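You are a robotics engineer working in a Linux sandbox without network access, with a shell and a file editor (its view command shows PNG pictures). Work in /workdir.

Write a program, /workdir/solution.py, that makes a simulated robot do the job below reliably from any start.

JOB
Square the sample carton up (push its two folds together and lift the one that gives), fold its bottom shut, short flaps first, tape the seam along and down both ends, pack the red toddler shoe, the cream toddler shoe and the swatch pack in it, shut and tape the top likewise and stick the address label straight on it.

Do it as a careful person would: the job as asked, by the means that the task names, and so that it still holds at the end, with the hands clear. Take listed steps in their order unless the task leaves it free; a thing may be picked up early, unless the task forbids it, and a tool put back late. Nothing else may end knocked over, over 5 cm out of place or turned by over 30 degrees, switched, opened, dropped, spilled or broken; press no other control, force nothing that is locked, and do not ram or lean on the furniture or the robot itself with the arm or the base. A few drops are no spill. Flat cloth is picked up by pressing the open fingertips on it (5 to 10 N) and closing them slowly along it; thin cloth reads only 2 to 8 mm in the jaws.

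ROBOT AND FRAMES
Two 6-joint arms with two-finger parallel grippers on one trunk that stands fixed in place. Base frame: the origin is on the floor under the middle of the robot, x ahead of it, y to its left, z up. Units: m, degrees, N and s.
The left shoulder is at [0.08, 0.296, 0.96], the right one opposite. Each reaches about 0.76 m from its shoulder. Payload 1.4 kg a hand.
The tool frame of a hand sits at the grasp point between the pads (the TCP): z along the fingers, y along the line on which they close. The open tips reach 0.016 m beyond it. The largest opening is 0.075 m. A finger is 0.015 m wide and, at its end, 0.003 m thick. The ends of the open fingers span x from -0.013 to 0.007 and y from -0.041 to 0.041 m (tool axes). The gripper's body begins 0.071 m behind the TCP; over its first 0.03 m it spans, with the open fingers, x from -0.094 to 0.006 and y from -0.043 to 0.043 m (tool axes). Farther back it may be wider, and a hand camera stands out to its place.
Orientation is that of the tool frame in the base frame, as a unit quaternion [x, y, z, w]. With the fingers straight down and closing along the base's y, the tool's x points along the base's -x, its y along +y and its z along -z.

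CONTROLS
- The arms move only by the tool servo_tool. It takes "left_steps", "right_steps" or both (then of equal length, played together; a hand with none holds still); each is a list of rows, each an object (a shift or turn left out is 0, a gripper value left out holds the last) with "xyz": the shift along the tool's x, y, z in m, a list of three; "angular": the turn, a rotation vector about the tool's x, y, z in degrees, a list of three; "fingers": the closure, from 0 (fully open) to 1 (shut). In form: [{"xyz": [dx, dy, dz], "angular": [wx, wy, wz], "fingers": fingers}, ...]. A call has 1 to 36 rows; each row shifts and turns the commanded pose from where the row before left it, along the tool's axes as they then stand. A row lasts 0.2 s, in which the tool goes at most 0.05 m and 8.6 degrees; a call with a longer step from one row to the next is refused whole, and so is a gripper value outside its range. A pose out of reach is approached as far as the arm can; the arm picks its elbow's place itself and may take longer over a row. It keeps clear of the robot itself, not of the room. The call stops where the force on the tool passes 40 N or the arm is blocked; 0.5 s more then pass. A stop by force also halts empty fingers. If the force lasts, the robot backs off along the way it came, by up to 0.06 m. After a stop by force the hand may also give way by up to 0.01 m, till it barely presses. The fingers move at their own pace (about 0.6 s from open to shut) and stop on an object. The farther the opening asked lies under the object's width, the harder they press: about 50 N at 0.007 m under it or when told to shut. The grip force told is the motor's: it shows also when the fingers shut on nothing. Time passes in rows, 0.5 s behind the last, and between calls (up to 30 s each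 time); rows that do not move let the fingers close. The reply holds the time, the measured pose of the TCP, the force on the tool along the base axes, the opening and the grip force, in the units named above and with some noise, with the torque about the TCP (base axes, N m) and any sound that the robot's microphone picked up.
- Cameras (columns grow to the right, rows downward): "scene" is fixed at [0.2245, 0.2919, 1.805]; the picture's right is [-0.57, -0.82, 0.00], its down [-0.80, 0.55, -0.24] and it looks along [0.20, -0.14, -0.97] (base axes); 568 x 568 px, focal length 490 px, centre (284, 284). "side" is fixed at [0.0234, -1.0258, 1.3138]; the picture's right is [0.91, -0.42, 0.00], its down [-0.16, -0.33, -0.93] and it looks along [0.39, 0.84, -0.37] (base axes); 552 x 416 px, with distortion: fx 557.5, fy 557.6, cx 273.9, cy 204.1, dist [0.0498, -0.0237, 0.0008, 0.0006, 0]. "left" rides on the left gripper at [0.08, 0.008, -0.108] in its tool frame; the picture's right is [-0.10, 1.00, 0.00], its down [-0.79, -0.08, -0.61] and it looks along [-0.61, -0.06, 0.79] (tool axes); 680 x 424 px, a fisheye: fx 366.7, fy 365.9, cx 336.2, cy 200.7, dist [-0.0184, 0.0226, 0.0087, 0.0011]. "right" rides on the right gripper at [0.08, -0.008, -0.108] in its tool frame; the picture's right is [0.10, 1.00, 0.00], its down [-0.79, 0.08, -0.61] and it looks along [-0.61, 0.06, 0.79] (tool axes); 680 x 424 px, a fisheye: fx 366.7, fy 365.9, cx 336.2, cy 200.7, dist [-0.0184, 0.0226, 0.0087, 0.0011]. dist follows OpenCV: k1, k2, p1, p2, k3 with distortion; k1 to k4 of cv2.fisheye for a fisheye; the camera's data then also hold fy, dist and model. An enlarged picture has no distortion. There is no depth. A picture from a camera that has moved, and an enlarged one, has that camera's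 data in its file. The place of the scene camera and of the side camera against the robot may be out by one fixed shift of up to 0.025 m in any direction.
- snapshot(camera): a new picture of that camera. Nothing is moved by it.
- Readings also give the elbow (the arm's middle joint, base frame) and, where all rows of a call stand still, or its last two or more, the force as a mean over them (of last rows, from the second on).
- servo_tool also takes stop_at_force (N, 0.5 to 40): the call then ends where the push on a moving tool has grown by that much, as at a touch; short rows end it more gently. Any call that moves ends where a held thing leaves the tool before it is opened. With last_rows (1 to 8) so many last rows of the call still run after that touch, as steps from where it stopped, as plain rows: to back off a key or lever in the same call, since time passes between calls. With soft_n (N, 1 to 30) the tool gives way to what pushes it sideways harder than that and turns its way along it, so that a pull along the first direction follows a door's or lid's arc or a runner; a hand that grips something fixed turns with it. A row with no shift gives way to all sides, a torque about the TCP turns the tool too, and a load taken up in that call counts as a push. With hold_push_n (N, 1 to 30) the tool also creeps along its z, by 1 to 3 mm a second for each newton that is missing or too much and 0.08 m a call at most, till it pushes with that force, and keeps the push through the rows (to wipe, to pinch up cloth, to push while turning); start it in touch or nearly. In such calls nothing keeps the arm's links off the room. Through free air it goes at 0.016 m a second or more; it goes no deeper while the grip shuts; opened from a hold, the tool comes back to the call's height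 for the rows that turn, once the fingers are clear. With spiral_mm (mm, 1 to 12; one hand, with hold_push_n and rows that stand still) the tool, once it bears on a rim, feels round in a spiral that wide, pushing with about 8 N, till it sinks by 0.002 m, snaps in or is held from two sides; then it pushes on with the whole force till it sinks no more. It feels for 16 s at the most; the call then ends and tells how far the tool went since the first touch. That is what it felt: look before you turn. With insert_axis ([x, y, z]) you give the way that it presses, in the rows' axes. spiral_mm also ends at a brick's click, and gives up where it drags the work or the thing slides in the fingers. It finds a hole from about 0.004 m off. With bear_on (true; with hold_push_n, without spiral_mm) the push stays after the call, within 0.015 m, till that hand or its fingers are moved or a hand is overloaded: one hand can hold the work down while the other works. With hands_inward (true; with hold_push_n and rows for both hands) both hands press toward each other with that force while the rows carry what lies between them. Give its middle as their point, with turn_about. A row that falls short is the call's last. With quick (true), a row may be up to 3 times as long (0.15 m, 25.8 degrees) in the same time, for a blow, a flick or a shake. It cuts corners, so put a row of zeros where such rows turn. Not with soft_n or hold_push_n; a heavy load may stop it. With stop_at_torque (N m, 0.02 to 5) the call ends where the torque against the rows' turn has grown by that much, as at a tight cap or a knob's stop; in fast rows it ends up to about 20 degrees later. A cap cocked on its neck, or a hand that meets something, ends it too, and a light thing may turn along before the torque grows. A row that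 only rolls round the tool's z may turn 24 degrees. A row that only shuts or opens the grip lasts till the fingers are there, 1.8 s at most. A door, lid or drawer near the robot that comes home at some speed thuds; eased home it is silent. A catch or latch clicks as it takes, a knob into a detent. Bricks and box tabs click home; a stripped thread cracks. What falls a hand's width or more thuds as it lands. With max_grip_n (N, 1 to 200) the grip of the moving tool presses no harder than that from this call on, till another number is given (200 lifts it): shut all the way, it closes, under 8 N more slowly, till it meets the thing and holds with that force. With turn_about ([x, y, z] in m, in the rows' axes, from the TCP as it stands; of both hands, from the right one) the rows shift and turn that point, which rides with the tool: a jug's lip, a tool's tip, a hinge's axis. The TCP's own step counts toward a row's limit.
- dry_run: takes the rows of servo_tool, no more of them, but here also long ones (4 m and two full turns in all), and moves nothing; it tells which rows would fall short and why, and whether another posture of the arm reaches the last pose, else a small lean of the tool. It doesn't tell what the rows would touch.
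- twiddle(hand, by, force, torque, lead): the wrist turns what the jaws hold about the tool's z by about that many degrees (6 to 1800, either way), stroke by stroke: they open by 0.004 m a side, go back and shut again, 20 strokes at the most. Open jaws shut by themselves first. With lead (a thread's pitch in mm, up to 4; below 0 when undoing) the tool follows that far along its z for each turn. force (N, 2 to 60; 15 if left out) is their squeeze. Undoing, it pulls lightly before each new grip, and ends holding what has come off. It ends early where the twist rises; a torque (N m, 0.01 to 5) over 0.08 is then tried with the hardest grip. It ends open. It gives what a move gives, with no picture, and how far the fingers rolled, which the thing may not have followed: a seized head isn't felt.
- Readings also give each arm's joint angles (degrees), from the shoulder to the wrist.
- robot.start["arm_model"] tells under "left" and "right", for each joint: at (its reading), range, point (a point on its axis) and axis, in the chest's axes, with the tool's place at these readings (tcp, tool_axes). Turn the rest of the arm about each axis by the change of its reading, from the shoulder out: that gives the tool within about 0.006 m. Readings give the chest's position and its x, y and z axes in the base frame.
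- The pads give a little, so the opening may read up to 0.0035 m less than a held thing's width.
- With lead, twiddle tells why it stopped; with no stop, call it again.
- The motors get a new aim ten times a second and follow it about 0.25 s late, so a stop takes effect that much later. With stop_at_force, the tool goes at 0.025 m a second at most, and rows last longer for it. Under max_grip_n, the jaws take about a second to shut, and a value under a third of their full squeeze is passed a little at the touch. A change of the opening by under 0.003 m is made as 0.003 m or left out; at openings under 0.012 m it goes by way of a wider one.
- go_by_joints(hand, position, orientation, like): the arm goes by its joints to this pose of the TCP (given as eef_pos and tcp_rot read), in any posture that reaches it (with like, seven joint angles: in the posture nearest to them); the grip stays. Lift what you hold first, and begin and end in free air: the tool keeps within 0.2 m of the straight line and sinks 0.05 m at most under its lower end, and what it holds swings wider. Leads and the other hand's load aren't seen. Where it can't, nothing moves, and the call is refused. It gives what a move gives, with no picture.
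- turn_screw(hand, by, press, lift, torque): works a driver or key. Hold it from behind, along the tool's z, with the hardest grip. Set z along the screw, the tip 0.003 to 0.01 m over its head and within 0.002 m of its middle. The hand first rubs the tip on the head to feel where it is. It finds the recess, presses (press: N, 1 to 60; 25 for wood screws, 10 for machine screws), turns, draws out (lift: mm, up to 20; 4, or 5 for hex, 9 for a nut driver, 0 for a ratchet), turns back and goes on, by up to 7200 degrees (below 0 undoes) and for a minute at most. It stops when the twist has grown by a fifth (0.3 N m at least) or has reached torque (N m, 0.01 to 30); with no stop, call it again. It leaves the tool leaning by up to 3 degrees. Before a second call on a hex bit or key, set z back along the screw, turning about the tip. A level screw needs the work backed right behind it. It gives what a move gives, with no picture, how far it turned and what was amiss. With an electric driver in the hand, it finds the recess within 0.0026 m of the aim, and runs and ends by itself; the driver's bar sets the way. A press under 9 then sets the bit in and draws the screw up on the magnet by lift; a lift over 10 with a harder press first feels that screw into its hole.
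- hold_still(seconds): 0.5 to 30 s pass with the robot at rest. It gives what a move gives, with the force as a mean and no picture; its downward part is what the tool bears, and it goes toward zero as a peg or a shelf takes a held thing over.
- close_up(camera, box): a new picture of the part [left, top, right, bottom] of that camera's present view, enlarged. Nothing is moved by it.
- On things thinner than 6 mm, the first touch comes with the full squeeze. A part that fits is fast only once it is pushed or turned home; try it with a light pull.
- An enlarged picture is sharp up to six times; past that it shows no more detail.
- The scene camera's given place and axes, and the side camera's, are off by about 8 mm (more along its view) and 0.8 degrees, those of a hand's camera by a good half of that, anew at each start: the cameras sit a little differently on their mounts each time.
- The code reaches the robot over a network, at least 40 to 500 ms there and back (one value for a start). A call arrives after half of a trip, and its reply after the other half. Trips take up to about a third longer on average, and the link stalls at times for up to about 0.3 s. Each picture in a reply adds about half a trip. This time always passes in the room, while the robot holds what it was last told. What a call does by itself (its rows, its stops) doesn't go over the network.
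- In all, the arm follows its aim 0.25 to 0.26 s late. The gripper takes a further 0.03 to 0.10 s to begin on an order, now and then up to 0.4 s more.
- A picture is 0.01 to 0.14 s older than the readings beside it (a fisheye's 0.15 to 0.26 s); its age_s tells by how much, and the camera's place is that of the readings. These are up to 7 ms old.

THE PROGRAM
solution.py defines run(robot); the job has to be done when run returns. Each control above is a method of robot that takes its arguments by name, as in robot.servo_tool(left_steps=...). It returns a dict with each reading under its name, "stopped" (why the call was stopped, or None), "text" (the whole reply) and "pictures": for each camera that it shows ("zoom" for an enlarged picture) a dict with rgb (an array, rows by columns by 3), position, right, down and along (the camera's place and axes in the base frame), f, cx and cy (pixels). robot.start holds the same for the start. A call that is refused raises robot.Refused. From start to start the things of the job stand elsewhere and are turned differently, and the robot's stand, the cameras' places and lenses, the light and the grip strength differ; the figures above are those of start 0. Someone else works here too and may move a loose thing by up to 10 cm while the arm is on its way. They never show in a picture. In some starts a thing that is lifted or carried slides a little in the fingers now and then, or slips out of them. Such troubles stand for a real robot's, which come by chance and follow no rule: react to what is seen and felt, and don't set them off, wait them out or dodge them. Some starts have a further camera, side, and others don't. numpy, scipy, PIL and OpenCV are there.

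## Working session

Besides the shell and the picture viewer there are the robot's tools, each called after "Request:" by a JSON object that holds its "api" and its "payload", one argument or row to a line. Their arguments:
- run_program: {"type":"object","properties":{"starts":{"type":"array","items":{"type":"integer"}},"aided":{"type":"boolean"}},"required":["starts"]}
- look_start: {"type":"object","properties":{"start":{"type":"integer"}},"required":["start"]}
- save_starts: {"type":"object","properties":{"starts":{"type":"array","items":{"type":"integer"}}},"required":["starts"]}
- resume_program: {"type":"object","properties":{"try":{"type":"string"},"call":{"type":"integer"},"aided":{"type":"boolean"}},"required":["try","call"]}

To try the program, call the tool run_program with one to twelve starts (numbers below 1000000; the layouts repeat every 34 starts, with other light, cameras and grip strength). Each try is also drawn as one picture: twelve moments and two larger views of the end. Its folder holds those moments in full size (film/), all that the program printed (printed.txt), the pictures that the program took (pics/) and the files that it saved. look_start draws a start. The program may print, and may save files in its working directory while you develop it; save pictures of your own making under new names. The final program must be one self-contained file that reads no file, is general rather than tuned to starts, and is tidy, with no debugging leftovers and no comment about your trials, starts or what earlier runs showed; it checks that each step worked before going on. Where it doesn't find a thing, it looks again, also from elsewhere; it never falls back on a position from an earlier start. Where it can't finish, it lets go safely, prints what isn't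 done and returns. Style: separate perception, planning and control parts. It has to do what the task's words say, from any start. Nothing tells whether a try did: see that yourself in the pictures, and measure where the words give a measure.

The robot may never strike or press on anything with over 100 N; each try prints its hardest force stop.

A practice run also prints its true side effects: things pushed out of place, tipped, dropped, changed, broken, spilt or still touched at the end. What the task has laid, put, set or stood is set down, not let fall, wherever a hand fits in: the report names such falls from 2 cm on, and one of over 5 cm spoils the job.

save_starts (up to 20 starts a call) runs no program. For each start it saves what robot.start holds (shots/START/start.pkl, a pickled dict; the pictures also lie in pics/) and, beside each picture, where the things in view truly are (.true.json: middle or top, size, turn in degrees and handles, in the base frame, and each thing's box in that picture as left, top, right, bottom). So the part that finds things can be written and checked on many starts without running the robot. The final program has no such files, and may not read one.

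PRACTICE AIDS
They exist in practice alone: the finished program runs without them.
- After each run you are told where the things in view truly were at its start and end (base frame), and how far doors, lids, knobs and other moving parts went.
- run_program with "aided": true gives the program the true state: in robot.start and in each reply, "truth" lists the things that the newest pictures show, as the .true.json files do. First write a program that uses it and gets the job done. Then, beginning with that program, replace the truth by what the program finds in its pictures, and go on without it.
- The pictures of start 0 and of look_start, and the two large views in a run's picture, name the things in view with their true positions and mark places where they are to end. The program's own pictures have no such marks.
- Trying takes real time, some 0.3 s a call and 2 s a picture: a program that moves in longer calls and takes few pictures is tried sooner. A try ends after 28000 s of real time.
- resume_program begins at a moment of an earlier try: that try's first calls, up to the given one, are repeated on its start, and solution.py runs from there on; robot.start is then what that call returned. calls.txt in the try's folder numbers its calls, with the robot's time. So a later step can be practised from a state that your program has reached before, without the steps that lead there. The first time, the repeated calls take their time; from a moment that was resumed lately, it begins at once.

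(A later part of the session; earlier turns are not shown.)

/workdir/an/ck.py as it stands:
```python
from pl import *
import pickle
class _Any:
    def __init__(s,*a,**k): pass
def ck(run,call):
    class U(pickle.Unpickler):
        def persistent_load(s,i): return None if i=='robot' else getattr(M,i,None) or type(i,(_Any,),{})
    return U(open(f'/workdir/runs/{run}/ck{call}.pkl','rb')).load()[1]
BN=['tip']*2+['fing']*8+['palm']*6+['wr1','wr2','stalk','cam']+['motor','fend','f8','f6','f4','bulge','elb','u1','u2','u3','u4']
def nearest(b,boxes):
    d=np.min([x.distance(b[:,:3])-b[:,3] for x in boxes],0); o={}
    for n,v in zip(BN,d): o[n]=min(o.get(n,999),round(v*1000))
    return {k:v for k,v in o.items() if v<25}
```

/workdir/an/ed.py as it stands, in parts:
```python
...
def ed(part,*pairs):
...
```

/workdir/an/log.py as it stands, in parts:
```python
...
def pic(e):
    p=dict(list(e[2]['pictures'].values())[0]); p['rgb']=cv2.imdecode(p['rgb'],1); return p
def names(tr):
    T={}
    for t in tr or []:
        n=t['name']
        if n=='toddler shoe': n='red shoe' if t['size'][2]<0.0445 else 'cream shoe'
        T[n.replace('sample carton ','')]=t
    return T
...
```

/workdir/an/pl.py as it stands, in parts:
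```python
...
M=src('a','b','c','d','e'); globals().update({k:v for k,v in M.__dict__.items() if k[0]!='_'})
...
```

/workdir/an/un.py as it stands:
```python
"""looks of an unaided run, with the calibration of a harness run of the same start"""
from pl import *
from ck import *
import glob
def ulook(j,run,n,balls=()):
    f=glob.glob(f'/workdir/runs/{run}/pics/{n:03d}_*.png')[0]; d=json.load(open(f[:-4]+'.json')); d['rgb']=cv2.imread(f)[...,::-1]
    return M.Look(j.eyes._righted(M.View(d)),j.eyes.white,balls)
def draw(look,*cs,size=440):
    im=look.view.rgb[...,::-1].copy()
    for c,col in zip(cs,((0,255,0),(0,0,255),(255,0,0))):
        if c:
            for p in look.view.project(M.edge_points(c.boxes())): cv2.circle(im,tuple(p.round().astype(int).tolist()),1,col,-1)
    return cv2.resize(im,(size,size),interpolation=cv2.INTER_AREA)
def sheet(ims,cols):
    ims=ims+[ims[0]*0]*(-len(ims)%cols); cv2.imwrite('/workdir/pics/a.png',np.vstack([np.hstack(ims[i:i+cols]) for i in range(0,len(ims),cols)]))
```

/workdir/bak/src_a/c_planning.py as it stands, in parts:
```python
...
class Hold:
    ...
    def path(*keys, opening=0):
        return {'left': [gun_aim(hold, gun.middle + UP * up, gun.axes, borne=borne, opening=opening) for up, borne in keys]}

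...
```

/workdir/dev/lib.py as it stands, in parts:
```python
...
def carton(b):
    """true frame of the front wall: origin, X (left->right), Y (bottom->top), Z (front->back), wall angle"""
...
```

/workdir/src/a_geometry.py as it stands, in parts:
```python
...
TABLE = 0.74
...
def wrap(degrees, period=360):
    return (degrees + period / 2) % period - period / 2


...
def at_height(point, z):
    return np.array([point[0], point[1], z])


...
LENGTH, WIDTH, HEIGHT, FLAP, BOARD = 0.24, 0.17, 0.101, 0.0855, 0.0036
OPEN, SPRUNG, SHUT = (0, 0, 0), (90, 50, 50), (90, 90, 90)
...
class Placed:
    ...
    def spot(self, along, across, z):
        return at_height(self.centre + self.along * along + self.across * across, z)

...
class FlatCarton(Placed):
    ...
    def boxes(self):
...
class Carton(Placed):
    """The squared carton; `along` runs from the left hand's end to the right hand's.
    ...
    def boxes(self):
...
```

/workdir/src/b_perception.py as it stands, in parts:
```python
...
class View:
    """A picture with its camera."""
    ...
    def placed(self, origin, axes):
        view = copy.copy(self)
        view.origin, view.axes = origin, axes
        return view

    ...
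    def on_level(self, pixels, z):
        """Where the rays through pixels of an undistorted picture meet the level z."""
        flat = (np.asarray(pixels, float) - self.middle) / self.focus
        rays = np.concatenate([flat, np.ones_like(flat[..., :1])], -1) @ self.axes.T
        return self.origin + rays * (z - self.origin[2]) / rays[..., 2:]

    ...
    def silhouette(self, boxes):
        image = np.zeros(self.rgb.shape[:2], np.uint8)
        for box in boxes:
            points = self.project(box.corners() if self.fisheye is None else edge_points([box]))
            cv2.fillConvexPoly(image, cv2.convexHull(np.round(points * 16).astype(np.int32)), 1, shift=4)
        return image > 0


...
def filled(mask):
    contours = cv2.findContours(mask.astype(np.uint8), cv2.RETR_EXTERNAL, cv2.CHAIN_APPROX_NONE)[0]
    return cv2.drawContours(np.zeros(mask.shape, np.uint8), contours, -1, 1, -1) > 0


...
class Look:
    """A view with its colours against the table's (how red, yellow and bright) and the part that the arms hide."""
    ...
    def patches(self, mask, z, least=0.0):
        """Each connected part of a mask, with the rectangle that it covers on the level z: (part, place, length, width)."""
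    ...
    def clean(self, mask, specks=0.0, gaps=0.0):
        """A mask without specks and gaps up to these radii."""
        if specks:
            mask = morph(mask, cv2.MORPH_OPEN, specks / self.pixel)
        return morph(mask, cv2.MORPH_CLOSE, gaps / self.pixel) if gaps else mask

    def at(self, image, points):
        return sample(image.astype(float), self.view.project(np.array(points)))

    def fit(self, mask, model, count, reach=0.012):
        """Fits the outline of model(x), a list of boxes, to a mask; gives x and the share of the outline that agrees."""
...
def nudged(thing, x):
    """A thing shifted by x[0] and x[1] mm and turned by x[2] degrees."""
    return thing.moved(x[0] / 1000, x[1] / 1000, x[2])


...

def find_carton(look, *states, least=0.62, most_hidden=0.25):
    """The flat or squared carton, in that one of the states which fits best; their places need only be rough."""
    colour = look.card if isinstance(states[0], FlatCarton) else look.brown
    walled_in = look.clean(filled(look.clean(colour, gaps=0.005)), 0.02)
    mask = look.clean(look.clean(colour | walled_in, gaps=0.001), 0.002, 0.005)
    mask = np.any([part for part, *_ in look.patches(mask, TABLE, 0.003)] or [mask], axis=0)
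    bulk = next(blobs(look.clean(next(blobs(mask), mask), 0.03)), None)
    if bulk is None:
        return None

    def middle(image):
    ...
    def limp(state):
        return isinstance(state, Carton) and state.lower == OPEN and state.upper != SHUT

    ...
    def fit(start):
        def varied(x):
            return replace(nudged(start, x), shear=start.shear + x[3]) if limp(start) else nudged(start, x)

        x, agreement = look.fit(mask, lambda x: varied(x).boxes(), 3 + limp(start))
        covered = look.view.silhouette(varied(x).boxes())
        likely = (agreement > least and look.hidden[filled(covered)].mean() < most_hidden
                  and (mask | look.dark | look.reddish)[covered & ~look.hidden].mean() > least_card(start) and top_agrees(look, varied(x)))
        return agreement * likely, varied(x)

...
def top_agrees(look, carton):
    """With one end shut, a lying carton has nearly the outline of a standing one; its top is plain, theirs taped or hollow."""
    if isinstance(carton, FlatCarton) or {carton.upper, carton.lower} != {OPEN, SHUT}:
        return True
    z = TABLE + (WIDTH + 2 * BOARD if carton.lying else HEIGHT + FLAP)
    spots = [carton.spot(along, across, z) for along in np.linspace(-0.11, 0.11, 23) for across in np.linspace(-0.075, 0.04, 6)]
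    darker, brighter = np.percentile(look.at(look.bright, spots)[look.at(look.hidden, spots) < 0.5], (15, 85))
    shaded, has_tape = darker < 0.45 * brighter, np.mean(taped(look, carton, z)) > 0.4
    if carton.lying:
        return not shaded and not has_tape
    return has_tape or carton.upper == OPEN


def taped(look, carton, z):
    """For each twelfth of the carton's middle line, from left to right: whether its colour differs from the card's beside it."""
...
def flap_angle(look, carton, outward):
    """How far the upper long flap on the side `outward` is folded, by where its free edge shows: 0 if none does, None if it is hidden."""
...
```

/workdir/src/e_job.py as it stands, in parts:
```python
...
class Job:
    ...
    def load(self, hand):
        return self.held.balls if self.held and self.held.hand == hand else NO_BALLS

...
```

Request:
{"api": "resume_program", "payload": {
  "try": "093_start183",
  "call": 448,
  "aided": true
}}

```text
start 183: the program ran to its end; ended at 1207 s after 19 calls; force stops 1, the hardest at 42 N; side effects: parcel left top is still touched; parcel right top is still touched; picture: runs/095_start183/film.png
truly, at the start (base frame, m): toddler shoe middle [0.313, 0.385, 0.762], turned 2.0 degrees; sample carton inside top [0.308, 0.059, 0.828], turned -89.0 degrees; toddler shoe middle [0.294, 0.517, 0.763], turned -63.0 degrees; swatch pack middle [0.494, 0.479, 0.752], turned 136.0 degrees; address label middle [0.526, -0.34, 0.815], turned -114.0 degrees; red tape gun middle [0.422, 0.231, 0.769], turned 12.0 degrees; sample carton front bottom flap middle [0.259, 0.058, 0.742], turned to 0.0 degrees (shut 90.0, open 0.0); sample carton back bottom flap middle [0.262, -0.112, 0.752], turned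 to 0.0 degrees (shut 90.0, open 0.0); sample carton left bottom flap middle [0.263, 0.093, 0.749], turned to 0.0 degrees (shut 90.0, open 0.0); sample carton back wall middle [0.356, -0.111, 0.752], turned to 178.0 degrees (shut 90.0, open 0.0); sample carton left wall middle [0.353, 0.094, 0.749], turned to 2.0 degrees (shut 90.0, open 0.0); sample carton right bottom flap middle [0.266, -0.147, 0.745], turned to -0.0 degrees (shut 90.0, open 0.0); sample carton right wall middle [0.356, -0.146, 0.745], turned to 2.0 degrees (shut 90.0, open 0.0); sample carton front top flap middle [0.447, 0.061, 0.742], turned to 0.0 degrees (shut 90.0, open 0.0); sample carton back top flap middle [0.449, -0.109, 0.752], turned to 0.0 degrees (shut 90.0, open 0.0); sample carton left top flap middle [0.442, 0.096, 0.749], turned to 0.0 degrees (shut 90.0, open 0.0)
truly, at the end (base frame, m): sample carton middle [0.462, -0.006, 0.792], turned -67.0 degrees; toddler shoe middle [0.432, -0.062, 0.768], turned -71.0 degrees; sample carton inside top [0.382, -0.039, 0.748], turned -67.0 degrees; toddler shoe middle [0.372, -0.089, 0.768], turned 114.0 degrees; swatch pack middle [0.35, 0.029, 0.76], turned -67.0 degrees; address label middle [0.526, -0.34, 0.815], turned -114.0 degrees; sample carton left top flap middle [0.336, 0.072, 0.882], turned to 2.1 degrees (shut 90.0, open 0.0); sample carton right top flap middle [0.429, -0.15, 0.882], turned to 2.2 degrees (shut 90.0, open 0.0); sample carton left wall middle [0.335, 0.073, 0.792], turned to 89.8 degrees (shut 90.0, open 0.0); sample carton right wall middle [0.429, -0.152, 0.792], turned to 89.8 degrees (shut 90.0, open 0.0); sample carton front top flap middle [0.461, -0.006, 0.886], turned to 1.4 degrees (shut 90.0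, open 0.0); sample carton back top flap middle [0.305, -0.071, 0.886], turned to 4.9 degrees (shut 90.0, open 0.0); sample carton left bottom flap middle [0.352, 0.033, 0.746], turned to 89.9 degrees (shut 90.0, open 0.0); sample carton right bottom flap middle [0.412, -0.112, 0.746], turned to 89.9 degrees (shut 90.0, open 0.0); sample carton back wall middle [0.302, -0.073, 0.792], turned to 90.2 degrees (shut 90.0, open 0.0); sample carton front bottom flap middle [0.422, -0.022, 0.742], turned to 90.2 degrees (shut 90.0, open 0.0)
truly, parts that move: sample carton front bottom flap turns from 90 (shut) to 0 (open) degrees: 0 at the start, 0 to 90.8 on the way, 90.2 at the end; sample carton back bottom flap turns from 90 (shut) to 0 (open) degrees: 0 at the start, -6.2 to 90.8 on the way, 90.2 at the end; sample carton left bottom flap turns from 90 (shut) to 0 (open) degrees: 0 at the start, 0 to 150.5 on the way, 89.9 at the end; sample carton back wall turns from 90 (shut) to 0 (open) degrees: 178 at the start, 45 to 178 on the way, 90.2 at the end; sample carton left wall turns from 90 (shut) to 0 (open) degrees: 2 at the start, 2 to 135 on the way, 89.8 at the end; sample carton right bottom flap turns from 90 (shut) to 0 (open) degrees: -0 at the start, -0 to 161.5 on the way, 89.9 at the end; sample carton right wall turns from 90 (shut) to 0 (open) degrees: 2 at the start, 2 to 135 on the way, 89.8 at the end; sample carton front top flap turns from 90 (shut) to 0 (open) degrees: 0 at the start, -14 to 3.8 on the way, 1.4 at the end
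c[382 -37 792] h-67 t89 w89 b:90,90,-,- t:1,-1,1,4
left [ 27.3  -5.  131.6  19.2  65.2 -31.7] 0.0555 [-144 7 157] [-145 7 158] [-2.3, 2.5, -0.9]
right [   6.7   34.1   79.    75.8   47.5 -109.1] 0.0545 [145 7 158] [145 7 158] [1.0, 0.7, -0.5]
0 [('[3 -6 9]', [-2.7, 3.7, -0.2]), ('[-7 5 4]', [4.8, -2.1, 0.1])]
1 [('[12 -17 12]', [-5.7, 7.6, 1.6]), ('[-15 20 6]', [5.7, -7.6, 1.2])]
2 [('[19 -32 7]', [-7.3, 17.3, 9.6]), ('[-22 34 2]', [6.9, -10.9, 4.9])]
3 [('[24 -45 -1]', [-9.4, 22.3, 17.6]), ('[-28 48 -7]', [6.7, -14.7, 8.4])]
4 [('[30 -57 -8]', [-9.2, 24.7, 24.1]), ('[-33 59 -18]', [6.3, -17.6, 14.1])]
stopped in row 4 (left hand): the force on the tool passed its limit at 42 N (the readings are from after the stop); the commanded pose is now the measured one
5 [('[0 0 0]', [1.7, 0.3, 5.1]), ('[0 0 0]', [-1.6, -1.1, -0.4])]
```

View /workdir/pics/a.png

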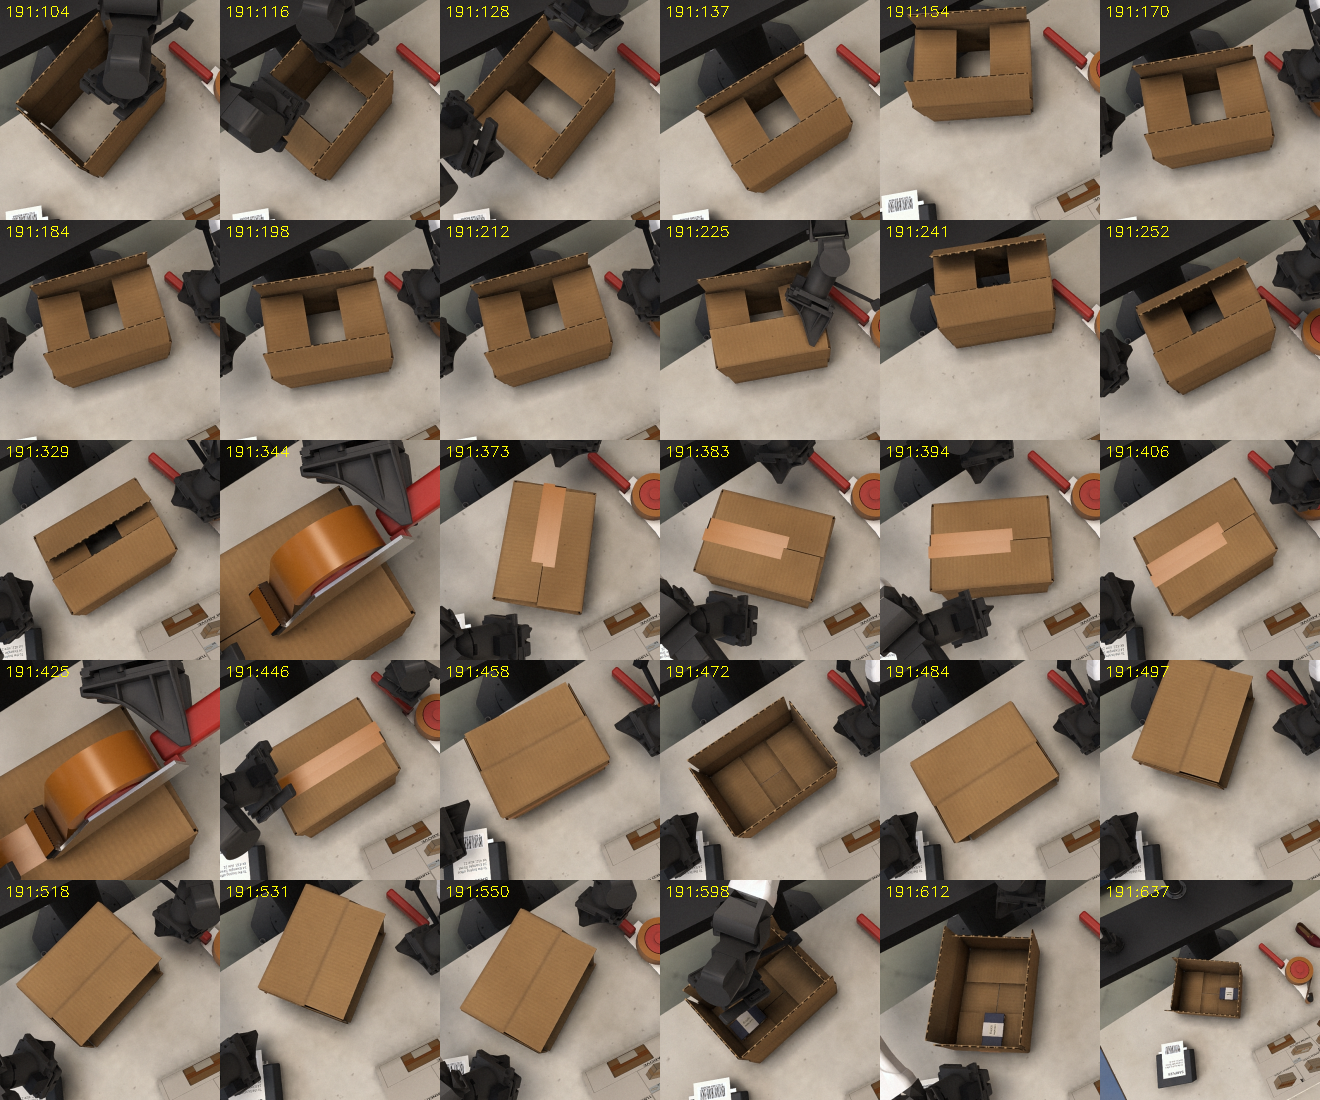

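```bash
cd /workdir/an && cat log.py | head -30; cat fl.py | head -30; head -22 tp.py; cat > t4.py <<'E'
from un import *
import os
k=sorted(int(f[2:-4]) for f in os.listdir('/workdir/runs/094_start191') if f[:2]=='ck')[-1]
j=ck('094_start191',k); R='093_start191'
for n in (472,612,616,630,637):
    l=ulook(j,R,n); mid=l.view.on_level(np.array(l.view.rgb.shape[1::-1])/2,TABLE+.08)
    c=M.Carton(np.array([.381,-.07,TABLE]) if n>500 else at_height(mid,TABLE),-124. if n>500 else -90,OPEN,SHUT); f=M.find_carton(l,c,least=.4); print(n,mid,f and (f.centre,f.heading), [bool(M.find_carton(l,c,least=x)) for x in (.5,.62,.7,.8,.86)])
for n in (138,139,142,154,157,170,175,184,189,198,203):
    l=ulook(j,R,n); mid=l.view.on_level(np.array(l.view.rgb.shape[1::-1])/2,TABLE+.08)
    c=M.find_carton(l,M.Carton(at_height(mid,TABLE),-100,(90,0,25),OPEN)); print(n,mid,c and (c.centre,c.heading,[M.flap_angle(l,c,w*c.across) for w in (-1,1)]))
E
python3 t4.py
```

```text
import pickle,cv2,numpy as np,sys
np.set_printoptions(precision=4,suppress=True,linewidth=170)
def load(run):
    L=[]
    with open(f'/workdir/runs/{run}/log.pkl','rb') as f:
        while True:
            try: L.append(pickle.load(f))
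            except Exception: break
    return L
def pic(e):
    p=dict(list(e[2]['pictures'].values())[0]); p['rgb']=cv2.imdecode(p['rgb'],1); return p
def names(tr):
    T={}
    for t in tr or []:
        n=t['name']
        if n=='toddler shoe': n='red shoe' if t['size'][2]<0.0445 else 'cream shoe'
        T[n.replace('sample carton ','')]=t
    return T
def sheet(ims,cols,size,out='/workdir/pics/a.png'):
    ims=[cv2.resize(np.ascontiguousarray(i),size,interpolation=cv2.INTER_AREA) for i in ims]; ims+=[ims[0]*0]*(-len(ims)%cols)
    cv2.imwrite(out,np.vstack([np.hstack(ims[i:i+cols]) for i in range(0,len(ims),cols)])[...,::-1])
def src(*parts):
    import glob,types
    m=types.ModuleType('sol'); sys.modules['sol']=m
    for p in parts:
        f=glob.glob(f'/workdir/src/{p}_*.py')[0]; exec(compile(open(f).read(),f,'exec'),m.__dict__)
    return m
def _hook(t,v,tb):
    import traceback; fs=traceback.extract_tb(tb); print('ERR',t.__name__,v,*['%s:%d'%(f.name,f.lineno) for f in fs[:1]+fs[-3:]],fs[-1].line[:150])
sys.excepthook=_hook
from see import *
def st(run):
    out=[]; L=load(run); c0=L[0][1].get('call',0)
    for name,call,get,args,fo,t in looks(run):
        if name!='carton' or not isinstance(fo,Carton) or fo.upper[1] or fo.upper[0]<55: continue
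        T=names(L[call-c0][2]['truth']); e='bottom' if fo.lower==OPEN else 'top'; lk=get()
        for sg in (-1,1):
            tr=[T[n]['now'] for n in (f'left {e} flap',f'right {e} flap') if n in T and (T[n]['pivot']-fo.centre)@fo.along*sg>0]
            if tr: out.append('%d>%s'%(tr[0],flap_angle(lk,fo,fo.along*sg,115 if e=='bottom' else 85)))
    return run[1:3]+run[9:]+' '+' '.join(out[:10])
pmap(st,[d.split('/')[-2] for d in sorted(glob.glob(f'/workdir/runs/{sys.argv[1]}_start*/see.pkl'))])
from looks import *
import re,glob
def tapes(run):
    tr=open(f'/workdir/runs/{run}/trace.txt').read().split('\n'); want=[]
    for i,l in enumerate(tr):
        if 'RELEASE' in l:
            ps=[]
            for m in tr[i+1:i+14]:
                if m.strip().startswith('pic'): ps.append([int(m.split()[1]),False])
                elif 'SEE carton' in m and ps: ps[-1][1]=True
            for a,b in zip(ps,ps[1:]):
                if a[1] and not b[1] and b[0]==a[0]+1: want.append(a[0]); break
    if not want: return
    L=load(run); base=L[0][1].get('call',0)
    for s in sees(run):
        if s[0]=='carton' and s[5] in want and s[7]:
            c=M.Carton(**s[7][1]); p=L[s[5]+1-base][2]['pictures']['zoom']; p0=L[s[5]-base][2]['pictures']['zoom']
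            v0=V(p0); v=V(p)
            R=s[2]@v0.axes.T
            yield s[5]+1,c,Look(v.placed(s[1],R@v.axes),s[3],s[4])
def one(run):
    out=[]
472 [ 0.4445 -0.0466  0.82  ] (array([ 0.443 , -0.0496,  0.74  ]), np.float64(-84.60650921070354)) [True, True, True, True, True]
612 [ 0.3652 -0.0817  0.82  ] (array([ 0.3665, -0.0815,  0.74  ]), np.float64(-33.47326956854097)) [True, True, True, True, False]
616 [ 0.3737 -0.0675  0.82  ] (array([ 0.3668, -0.0814,  0.74  ]), np.float64(-33.44701947201199)) [True, True, True, False, False]
630 [ 0.3737 -0.0675  0.82  ] None [False, False, False, False, False]
637 [ 0.3737 -0.0675  0.82  ] None [False, False, False, False, False]
138 [ 0.402  -0.0151  0.82  ] (array([ 0.4147, -0.017 ,  0.74  ]), np.float64(-87.63743166458296), [18, 28])
139 [ 0.4139 -0.0169  0.82  ] (array([ 0.4147, -0.017 ,  0.74  ]), np.float64(-87.6366475158482), [19, 28])
142 [ 0.4148 -0.0174  0.82  ] (array([ 0.4148, -0.017 ,  0.74  ]), np.float64(-87.57159054072629), [21, 0])
154 [ 0.4125 -0.0173  0.82  ] (array([ 0.3262, -0.0026,  0.74  ]), np.float64(-115.23225640303329), [27, 18])
157 [ 0.3244 -0.0025  0.82  ] (array([ 0.3262, -0.0026,  0.74  ]), np.float64(-115.11046913166145), [27, 18])
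170 [0.3604 0.009  0.82  ] (array([0.3755, 0.0017, 0.74  ]), np.float64(-109.0877148540915), [25, 19])
175 [0.3593 0.0088 0.82  ] (array([0.3749, 0.0018, 0.74  ]), np.float64(-108.94104148424748), [19, 22])
184 [0.3604 0.009  0.82  ] (array([0.3608, 0.0041, 0.74  ]), np.float64(-102.52750086161481), [21, 22])
189 [0.3593 0.0088 0.82  ] (array([0.3612, 0.0039, 0.74  ]), np.float64(-102.56707662695561), [20, 23])
198 [0.3604 0.009  0.82  ] (array([0.3764, 0.0005, 0.74  ]), np.float64(-110.15495686403489), [21, 19])
203 [0.3593 0.0088 0.82  ] (array([0.3758, 0.0007, 0.74  ]), np.float64(-110.20366484628327), [19, 19])
```

```bash
cd /workdir/an && cat see.py | head -24; cat > t5.py <<'E'
from un import *
import os
k=sorted(int(f[2:-4]) for f in os.listdir('/workdir/runs/094_start191') if f[:2]=='ck')[-1]
j=ck('094_start191',k); R='093_start191'; ims=[]
for n,c in ((630,M.Carton(np.array([.381,-.07,TABLE]),-124.,OPEN,SHUT)),(175,M.Carton(np.array([.375,.002,TABLE]),-109.,(90,0,25),OPEN))):
    look=ulook(j,R,n); colour=look.brown
    walled_in = look.clean(filled(look.clean(colour, gaps=0.005)), 0.02)
    mask = look.clean(look.clean(colour | walled_in, gaps=0.001), 0.002, 0.005)
    mask = np.any([part for part, *_ in look.patches(mask, TABLE, 0.003)] or [mask], axis=0)
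    x,a=look.fit(mask,lambda x:M.nudged(c,x).boxes(),3); cov=look.view.silhouette(M.nudged(c,x).boxes()); print(x,a,(mask|look.dark|look.reddish)[cov].mean())
    ims.append(draw(look,M.nudged(c,x))); look.view.rgb=np.repeat(mask[...,None],3,2).astype(np.uint8)*150; ims.append(draw(look,M.nudged(c,x)))
sheet(ims,2)
E
python3 t5.py
```

```text
"""replay recorded finder calls: see.py RUNGLOB name [-v]"""
from pl import *
import glob
F={'gun':find_gun,'label':find_label_on_feeder,'red shoe':find_red_shoe,'cream shoe':find_cream_shoe,'swatch pack':find_swatch,'carton':find_carton,'label over':find_label_over_carton}
def mk(d): return d and getattr(M,d[0])(**d[1])
def looks(run):
    L=load(run); c0=L[0][1].get('call',0)
    with open(f'/workdir/runs/{run}/see.pkl','rb') as f:
        while True:
            try: name,o,ax,white,balls,call,args,fo,t=pickle.load(f)
            except Exception: return
            def get(o=o,ax=ax,white=white,balls=balls,call=call):
                v=View(pic(L[call-c0]))
                return Eyes.from_above(v) if v.fisheye is not None else Look(v.placed(o,ax),white,balls)
            yield name,call,get,args,mk(fo),mk(t)
def one(run):
    out=[]
    for name,call,get,args,fo,t in looks(run):
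        if name!=sys.argv[2]: continue
        lk=get(); f=F[name](lk,*map(mk,args)); vis=t and lk.view.shows(lk.view.project(t.centre))
        e=f and t and (round(np.linalg.norm((f.centre-t.centre)[:2])*1000),round(wrap(f.heading-t.heading,180)))
        if f and (not t or e[0]>12 or abs(e[1])>7) or bool(f)!=bool(fo) or vis and not f: out.append('%d:%s(was %d)'%(call,e,bool(fo)))
        elif f: out.append('.')
    return run+' '+' '.join(out)
[  4.0028   0.6359   2.3038 -12.988 ] 0.0 0.8916813183024788
[ 0.6765  1.5884  1.4215 -1.9986] 0.8013245033112583 0.9642822510262792
```

View /workdir/pics/a.png

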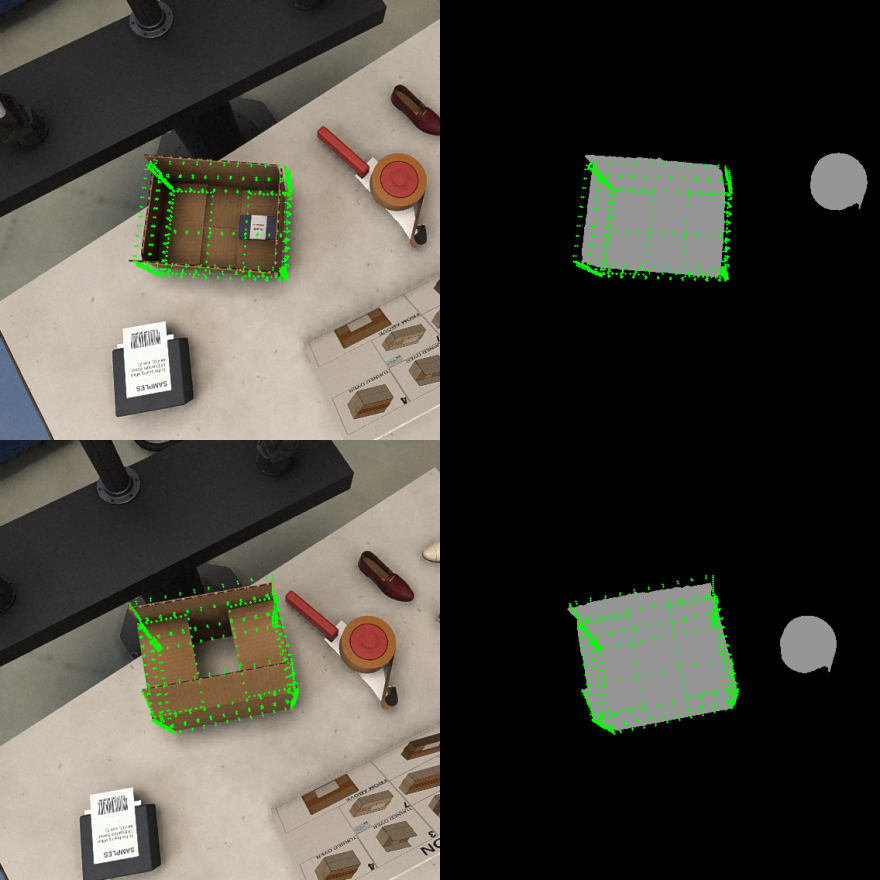

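```bash
cd /workdir/an && ls ../runs/*/see.pkl | cut -d/ -f3 | cut -d_ -f1 | uniq -c | tr -s ' \n' ' '; df -h /workdir | tail -1; nproc; cat > cdata.py <<'E'
"""carton looks of harness runs with truth"""
from pl import *
import glob
def mk(d):
    if not d: return None
    c=getattr(M,d[0])(**d[1])
    if d[0]=='Carton' and len(c.upper)==2: c=M.replace(c,upper=c.upper+c.upper[1:],lower=c.lower+c.lower[1:])
    return c
def cartons(run):
    L=load(run); c0=L[0][1].get('call',0)
    with open(f'/workdir/runs/{run}/see.pkl','rb') as f:
        while True:
            try: s=pickle.load(f)
            except Exception: return
            if s[0]!='carton': continue
            name,o,ax,white,balls,call,args,fo,t=s
            def get(o=o,ax=ax,white=white,balls=balls,call=call): return M.Look(M.View(pic(L[call-c0])).placed(o,ax),white,balls)
            yield call,get,[mk(a) for a in args],mk(fo),mk(t),names(L[call-c0][2]['truth'])
def true_long(T,c):
    e='bottom' if c.lower==OPEN else 'top'
    return [([T[n]['now'] for n in (f'front {e} flap',f'back {e} flap') if n in T and (T[n]['pivot']-c.centre)@c.across*sg>0] or [None])[0] for sg in (-1,1)]
RUNS=[d.split('/')[-2] for d in sorted(glob.glob('/workdir/runs/0[4-9]*_start*/see.pkl')) if os.path.exists(d.replace('see','log'))]
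def gather(f,runs=RUNS):
    import multiprocessing as mp
    with mp.Pool(2) as p: return [x for r in p.imap(f,runs) for x in r]
E
cat > t6.py <<'E'
from cdata import *
def feats(look,c):
    o=[]
    z = TABLE + (WIDTH + 2 * BOARD if c.lying else HEIGHT + FLAP)
    spots = [c.spot(a, b, z) for a in np.linspace(-0.11, 0.11, 23) for b in np.linspace(-0.075, 0.04, 6)]
    v=look.at(look.bright, spots)[look.at(look.hidden, spots) < 0.5]
    return np.percentile(v,(3,15,50,85))
def one(run):
    out=[]; card=None
    for call,get,st,fo,t,T in cartons(run):
        if isinstance(fo,M.FlatCarton) and card is None:
            l=get(); card=np.median(l.bright[l.view.silhouette(fo.boxes())&~l.hidden])
        if isinstance(fo,M.Carton) and {fo.upper,fo.lower}=={OPEN,SHUT}:
            out.append((run,call,'lying' if fo.lying else 'open' if fo.upper==OPEN else 'taped',card,feats(get(),fo)))
    return out
D=gather(one); pickle.dump(D,open('t6.pkl','wb'))
for k in ('lying','open','taped'):
    F=np.array([d[4] for d in D if d[2]==k]); G=np.array([d[4]/d[3] for d in D if d[2]==k and d[3]]); q=(0,1,5,50,95,99,100)
    print(k,len(F),len(G)); print(' 15/85',np.percentile(F[:,1]/F[:,3],q).round(2)); print(' 3/85',np.percentile(F[:,0]/F[:,3],q).round(2)); print(' 15',np.percentile(F[:,1],q).round(2)); print(' 50',np.percentile(F[:,2],q).round(2)); print(' 15/card',np.percentile(G[:,1],q).round(2)); print(' 50/card',np.percentile(G[:,2],q).round(2))
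E
time python3 t6.py
```

```text
 1 047 1 048 1 049 1 050 10 051 8 055 8 056 4 057 1 058 8 059 10 060 1 061 11 062 12 064 8 065 5 066 6 068 1 069 1 070 12 072 6 073 1 074 12 075 1 076 2 077 5 082 3 085 1 087 1 088 1 089 9 090 1 091 10 092 3 094 1 095 /dev/vda        252G   16G   66G  19% /
2
lying 86 86
 15/85 [0.85 0.86 0.87 0.9  0.92 0.93 0.94]
 3/85 [0.8  0.8  0.82 0.86 0.89 0.89 0.9 ]
 15 [0.42 0.43 0.47 0.53 0.57 0.58 0.58]
 50 [0.46 0.46 0.51 0.56 0.6  0.61 0.63]
 15/card [0.77 0.78 0.83 0.88 0.94 0.96 0.96]
 50/card [0.83 0.84 0.89 0.95 1.   1.02 1.02]
open 822 816
 15/85 [0.19 0.23 0.26 0.34 0.48 0.57 0.63]
 3/85 [0.11 0.12 0.15 0.22 0.32 0.4  0.51]
 15 [0.05 0.08 0.1  0.15 0.22 0.27 0.29]
 50 [0.08 0.16 0.18 0.27 0.38 0.4  0.43]
 15/card [0.08 0.14 0.17 0.25 0.35 0.43 0.49]
 50/card [0.13 0.27 0.31 0.46 0.63 0.65 0.71]
taped 518 508
 15/85 [0.53 0.57 0.66 0.85 0.91 0.93 0.94]
 3/85 [0.3  0.38 0.53 0.77 0.89 0.91 0.92]
 15 [0.4  0.41 0.44 0.51 0.58 0.61 0.63]
 50 [0.44 0.47 0.49 0.55 0.62 0.64 0.66]
 15/card [0.67 0.71 0.74 0.86 0.96 1.02 1.04]
 50/card [0.76 0.81 0.85 0.93 1.03 1.07 1.09]
real	0m32.109s
user	0m32.305s
sys	0m10.451s
```

```bash
cd /workdir && cat an/ed.py; python3 - <<'E'
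p='src/b_perception.py'; s=open(p).read()
def rep(a,b):
    global s
    assert s.count(a)==1,a; s=s.replace(a,b)
rep("""    shaded, has_tape = darker < 0.45 * brighter, np.mean(taped(look, carton, z)) > 0.4
    if carton.lying:
        return not shaded and not has_tape
    return has_tape or carton.upper == OPEN
""","""    shaded, has_tape = darker < max(0.7 * brighter, 0.33), np.mean(taped(look, carton, z)) > 0.4
    if carton.lying:
        return not shaded and not has_tape
    return shaded if carton.upper == OPEN else has_tape
""")
rep('''def find_carton(look, *states, least=0.62, most_hidden=0.25):
    """The flat or squared carton, in that one of the states which fits best; their places need only be rough."""
''','''def find_carton(look, *states, least=0.62, most_hidden=0.25, bent=False):
    """The flat or squared carton, in that one of the states which fits best; their places need only be rough.
    With `bent`, so do the angles of the upper flaps."""
''')
rep("""        x, agreement = look.fit(mask, lambda x: varied(x).boxes(), 3 + limp(start))
        covered = look.view.silhouette(varied(x).boxes())
""","""        def boxes(x):
            return (replace(varied(x), upper=tuple(start.upper + 0.2 * x[-4:-1])) if loose else varied(x)).boxes()

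        loose = bent and isinstance(start, Carton) and start.upper != SHUT
        x, agreement = look.fit(mask, boxes, 3 + limp(start) + 3 * loose)
        covered = look.view.silhouette(boxes(x))
""")
open(p,'w').write(s)
E
cd an; cat > t7.py <<'E'
from cdata import *
def one(run):
    out=[]
    for call,get,st,fo,t,T in cartons(run):
        if isinstance(fo,M.Carton) and fo.upper!=SHUT and fo.upper[0]>55 and not fo.lying:
            l=get(); tr=true_long(T,fo)
            for i,w in enumerate((-1,1)):
                a=M.flap_angle(l,fo,w*fo.across)
                if a is None or tr[i] is None: continue
                sil=lambda v:l.view.silhouette(M.replace(fo,upper=(90,v,90) if w<0 else (90,90,v)).boxes())
                only=sil(0)&~M.filled(sil(a))&~l.hidden
                out.append((run,call,w,tr[i],a,round(only.sum()*l.pixel**2/LENGTH*1000,1),round(l.brown[only].mean(),2) if only.any() else -1))
    return out
D=gather(one); print(len(D)); bad=[d for d in D if abs(d[3]-d[4])>9 and not(d[3]<14 and d[4]==0)]
print(len(bad)); [print(*d) for d in bad]
print('good ones that the test would refute'); [print(*d) for d in D if d not in bad and d[4] and d[6]>.4 and d[5]>1]
print('upright',sum(d[3]<10 for d in D))
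E
time python3 t7.py | tail -70
```

```text
import glob
def ed(part,*pairs):
    f=glob.glob(f'/workdir/src/{part}_*.py')[0] if len(part)==1 else '/workdir/'+part; s=open(f).read()
    for a,b in zip(pairs[::2],pairs[1::2]):
        if isinstance(a,tuple):
            assert s.count(a[0])==1,(s.count(a[0]),a[0]); i=s.index(a[0]); j=s.index(a[1],i+1) if a[1] else len(s); s=s[:i]+b+s[j:]
        else:
            assert s.count(a)==1,(s.count(a),a); s=s.replace(a,b)
    open(f,'w').write(s)
075_start137 144 1 90.3 42 0.4 0.0
075_start137 357 -1 -0.5 14 23.4 0.95
075_start137 365 -1 -1.4 16 22.8 1.0
075_start138 108 -1 0.1 17 26.5 0.91
075_start138 390 -1 -0.3 16 23.5 0.96
075_start138 398 -1 -0.3 21 28.0 0.97
075_start139 97 1 1.2 27 26.0 0.77
075_start140 93 -1 -1.5 14 20.9 0.97
075_start140 392 -1 -1.4 14 18.4 0.99
075_start140 460 -1 90.3 47 9.2 0.0
075_start140 460 1 90.3 47 9.9 0.0
075_start141 89 1 0.0 27 41.9 0.92
075_start141 139 -1 90.6 0 0.0 -1
075_start141 139 1 90.4 23 33.1 0.0
075_start141 375 1 0.8 20 30.3 0.92
075_start141 458 -1 90.2 59 0.0 0.0
075_start141 458 1 90.3 22 33.4 0.0
075_start141 478 -1 90.2 49 0.0 0.0
075_start141 478 1 90.3 22 33.5 0.0
075_start141 497 -1 90.1 58 0.1 0.0
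075_start141 497 1 90.3 21 31.9 0.0
075_start142 388 -1 -1.0 14 17.0 1.0
075_start143 98 -1 0.0 14 19.7 0.91
075_start143 370 -1 -0.0 14 23.0 0.89
075_start143 378 -1 -0.0 17 24.5 0.92
075_start144 75 1 0.7 35 51.4 0.95
075_start144 348 1 1.4 65 25.6 0.9
075_start146 120 1 -0.1 22 31.3 1.0
075_start146 424 1 0.3 14 20.9 0.98
082_start150 86 1 0.0 23 36.5 0.87
082_start150 156 -1 90.5 0 0.0 -1
082_start150 156 1 90.7 20 33.9 0.0
082_start151 101 -1 0.0 29 35.9 0.93
082_start151 424 -1 -0.4 21 28.8 0.95
082_start151 432 -1 -1.3 25 28.0 0.97
082_start154 90 1 1.3 22 30.0 0.88
082_start154 372 1 1.0 16 22.6 0.9
082_start155 94 1 0.2 25 37.5 0.94
085_start160 82 1 1.5 16 29.4 0.85
085_start162 91 1 -0.8 26 22.8 0.93
085_start164 81 1 0.9 29 48.0 0.91
090_start127 125 1 1.1 17 30.4 0.89
090_start133 92 1 -0.4 22 19.7 0.84
090_start150 84 1 1.3 23 36.9 0.84
090_start153 99 1 1.5 16 28.4 0.85
090_start164 82 1 -0.6 29 47.5 0.94
090_start177 102 -1 -1.5 21 33.7 1.0
090_start180 104 1 0.1 16 20.6 0.82
092_start129 134 -1 0.1 14 22.0 0.92
092_start135 91 1 1.3 17 23.8 0.83
092_start139 99 1 0.9 27 26.0 0.77
092_start150 83 1 1.2 23 36.7 0.84
092_start151 91 -1 0.0 27 36.9 0.93
092_start153 99 1 1.0 16 28.5 0.87
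092_start160 81 1 0.9 16 30.2 0.85
092_start164 82 1 0.3 29 47.6 0.92
092_start96 83 1 -0.9 22 39.6 0.96
094_start185 105 -1 -0.0 22 33.4 0.93
094_start185 165 -1 90.6 15 28.6 0.0
094_start185 165 1 90.4 34 1.1 0.0
094_start185 383 -1 -0.7 18 29.4 0.95
094_start185 391 -1 -1.2 20 28.0 0.97
094_start185 401 -1 -1.4 21 33.9 0.98
094_start185 415 -1 -1.4 22 27.5 0.97
094_start185 423 -1 -1.4 24 36.7 0.98
094_start191 100 -1 0.3 16 32.1 0.83
094_start191 386 -1 -1.0 16 26.5 0.96
094_start191 395 -1 -1.3 17 27.3 0.97
good ones that the test would refute
upright 460
real	0m32.725s
user	0m59.721s
sys	0m3.954s
```

```bash
cd /workdir/an && python3 - <<'E'
from ed import ed
ed('b','''    """How far the upper long flap on the side `outward` is folded, by where its free edge shows: 0 if none does, None if it is hidden."""
    spread''','''    """How far the upper long flap on the side `outward` is folded, by where its free edge shows; None if it is hidden.
    An edge is only a shadow's if the outline has card where no other than an upright flap can be."""
    def outline(angle):
        long = (angle, 90) if outward @ carton.across < 0 else (90, angle)
        return filled(look.view.silhouette(replace(carton, upper=(90, *long)).boxes()))

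    spread''','''    return max(contrasts, key=contrasts.get) if max(contrasts.values()) > 0.15 else 0
''','''    angle = max(contrasts, key=contrasts.get)
    beyond = look.brown[outline(0) & ~outline(angle) & ~look.hidden]
    upright = len(beyond) * look.pixel ** 2 > 0.005 * LENGTH and beyond.mean() > 0.5
    return 0 if upright or contrasts[angle] < 0.15 else angle
''')
E
cat > t8.py <<'E'
from cdata import *
def one(run):
    out=[]
    for call,get,st,fo,t,T in cartons(run):
        if isinstance(fo,M.Carton) and fo.upper!=SHUT and fo.upper[0]>55 and not fo.lying:
            l=get(); tr=true_long(T,fo)
            for i,w in enumerate((-1,1)):
                a=M.flap_angle(l,fo,w*fo.across)
                if a is not None and tr[i] is not None and tr[i]<80: out.append((run,call,w,tr[i],a))
    return out
D=gather(one); print(len(D)); bad=[d for d in D if abs(d[3]-d[4])>9 and not(d[3]<14 and d[4]==0)]
print(len(bad),bad[:40])
E
python3 t8.py
cat > t9.py <<'E'
from cdata import *
def one(run):
    out=[]
    for call,get,st,fo,t,T in cartons(run):
        if isinstance(st[0],M.Carton) and st[0].upper!=SHUT and t and call%2:
            l=get()
            if l.hidden[l.view.silhouette(t.boxes())].mean()>.03: continue
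            e=lambda f:(np.linalg.norm((f.centre-t.centre)[:2])*1000,abs(wrap(f.heading-t.heading,180))) if f else (999,99)
            t0=time.time(); a=M.find_carton(l,*st); t1=time.time(); b=M.find_carton(l,*st,bent=True); k=lambda f:f and (type(f).__name__,getattr(f,'upper',0),getattr(f,'lying',0))
            out.append((run,call,bool(M.find_carton(l,*st,least=.8)),*e(a),*e(b),t1-t0,time.time()-t1,k(fo),k(a),k(b)))
    return out
D=gather(one,RUNS[-75:]); pickle.dump(D,open('t9.pkl','wb')); print(len(D))
for g in (True,False):
    F=np.array([d[3:9] for d in D if d[2]==g]); print(g,len(F)); print(np.percentile(F,(50,90,99,100),axis=0).round(1))
for d in D:
    if d[10]!=d[11] or d[9] and d[9]!=d[10] or d[5]>12 or not d[2]: print(d[:3],np.round(d[3:7]),*([d[9]] if d[9]==d[10]==d[11] else d[9:]))
E
time python3 t9.py | cut -c1-170 | head -60
```

```text
1079
16 [('047_start41', 435, -1, -0.6, 63), ('048_start41', 436, -1, -0.6, 62), ('055_start69', 442, 1, 1.0, 18), ('055_start70', 396, -1, -0.7, 54), ('056_start74', 119, 1, 53.5, 0), ('056_start76', 392, -1, -1.5, 65), ('057_start77', 88, -1, 53.6, 43), ('059_start85', 116, -1, 53.6, 44), ('060_start94', 457, -1, -0.8, 44), ('062_start78', 354, -1, -0.9, 56), ('062_start85', 110, -1, 53.6, 44), ('068_start116', 114, -1, 53.8, 44), ('068_start116', 126, -1, 53.8, 44), ('068_start117', 382, 1, 56.1, 47), ('068_start120', 351, -1, -0.6, 25), ('072_start124', 423, -1, -0.8, 36)]
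268
True 262
[[ 6.   0.4  6.1  0.4  0.2  0.5]
 [10.   0.9 10.6  0.9  0.4  0.9]
 [15.5  1.3 15.3  1.3  0.7  1.1]
 [16.5  1.5 17.7  1.7  1.   1.5]]
False 6
[[  3.4   0.8   3.4   0.8   0.5   1.1]
 [516.8  50.2   3.6   1.1   0.7   1.9]
 [950.8  94.1   3.7   1.2   0.7   2.3]
 [999.   99.    3.7   1.2   0.7   2.3]]
('068_start120', 75, True) [7. 1. 7. 1.] ('Carton', (48, 0, 0), False) ('Carton', (48, 0, 0), False) ('Carton', (0, 0, 0), False)
('075_start135', 83, True) [16.  0. 15.  0.] ('Carton', (48, 0, 0), False)
('075_start135', 113, True) [15.  0. 15.  0.] ('Carton', (90, 50, 50), False)
('075_start135', 233, True) [16.  1. 18.  1.] ('Carton', (0, 0, 0), False)
('075_start135', 243, True) [16.  1. 18.  1.] ('Carton', (0, 0, 0), False)
('075_start137', 357, True) [10.  1. 12.  1.] ('Carton', (66.0, 0, 0), False)
('075_start141', 279, True) [11.  1. 12.  1.] ('Carton', (0, 0, 0), False)
('075_start145', 73, True) [14.  1. 13.  1.] ('Carton', (48, 0, 0), False) ('Carton', (48, 0, 0), False) ('Carton', (0, 0, 0), False)
('075_start145', 91, True) [13.  1. 13.  1.] ('Carton', (91.2, 0, 0), False)
('075_start145', 223, True) [14.  0. 14.  0.] ('Carton', (0, 0, 0), True)
('075_start145', 241, True) [13.  0. 13.  0.] ('Carton', (0, 0, 0), False)
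('075_start145', 287, True) [14.  0. 14.  0.] ('Carton', (0, 0, 0), False)
('075_start145', 323, True) [14.  1. 13.  0.] ('Carton', (0, 0, 0), False)
('075_start145', 391, True) [13.  1. 14.  1.] ('Carton', (90, 50, 50), False)
('094_start185', 403, False) [35.  1.  3.  1.] None ('Carton', (90, 22, 28), False) ('Carton', (90, 22, 28), False)
('094_start185', 405, False) [999.  99.   4.   1.] None None ('Carton', (90, 22, 28), False)
('094_start185', 425, False) [4. 1. 4. 1.] None ('Carton', (90, 23, 30), False) ('Carton', (90, 23, 30), False)
('094_start185', 427, False) [3. 1. 3. 1.] None ('Carton', (90, 23, 30), False) ('Carton', (90, 23, 30), False)
('094_start185', 437, False) [2. 1. 3. 1.] None ('Carton', (90, 23, 30), False) ('Carton', (90, 23, 30), False)
('094_start185', 439, False) [2. 1. 4. 1.] None ('Carton', (90, 23, 30), False) ('Carton', (90, 23, 30), False)
real	1m58.195s
user	3m41.008s
sys	0m1.326s
```

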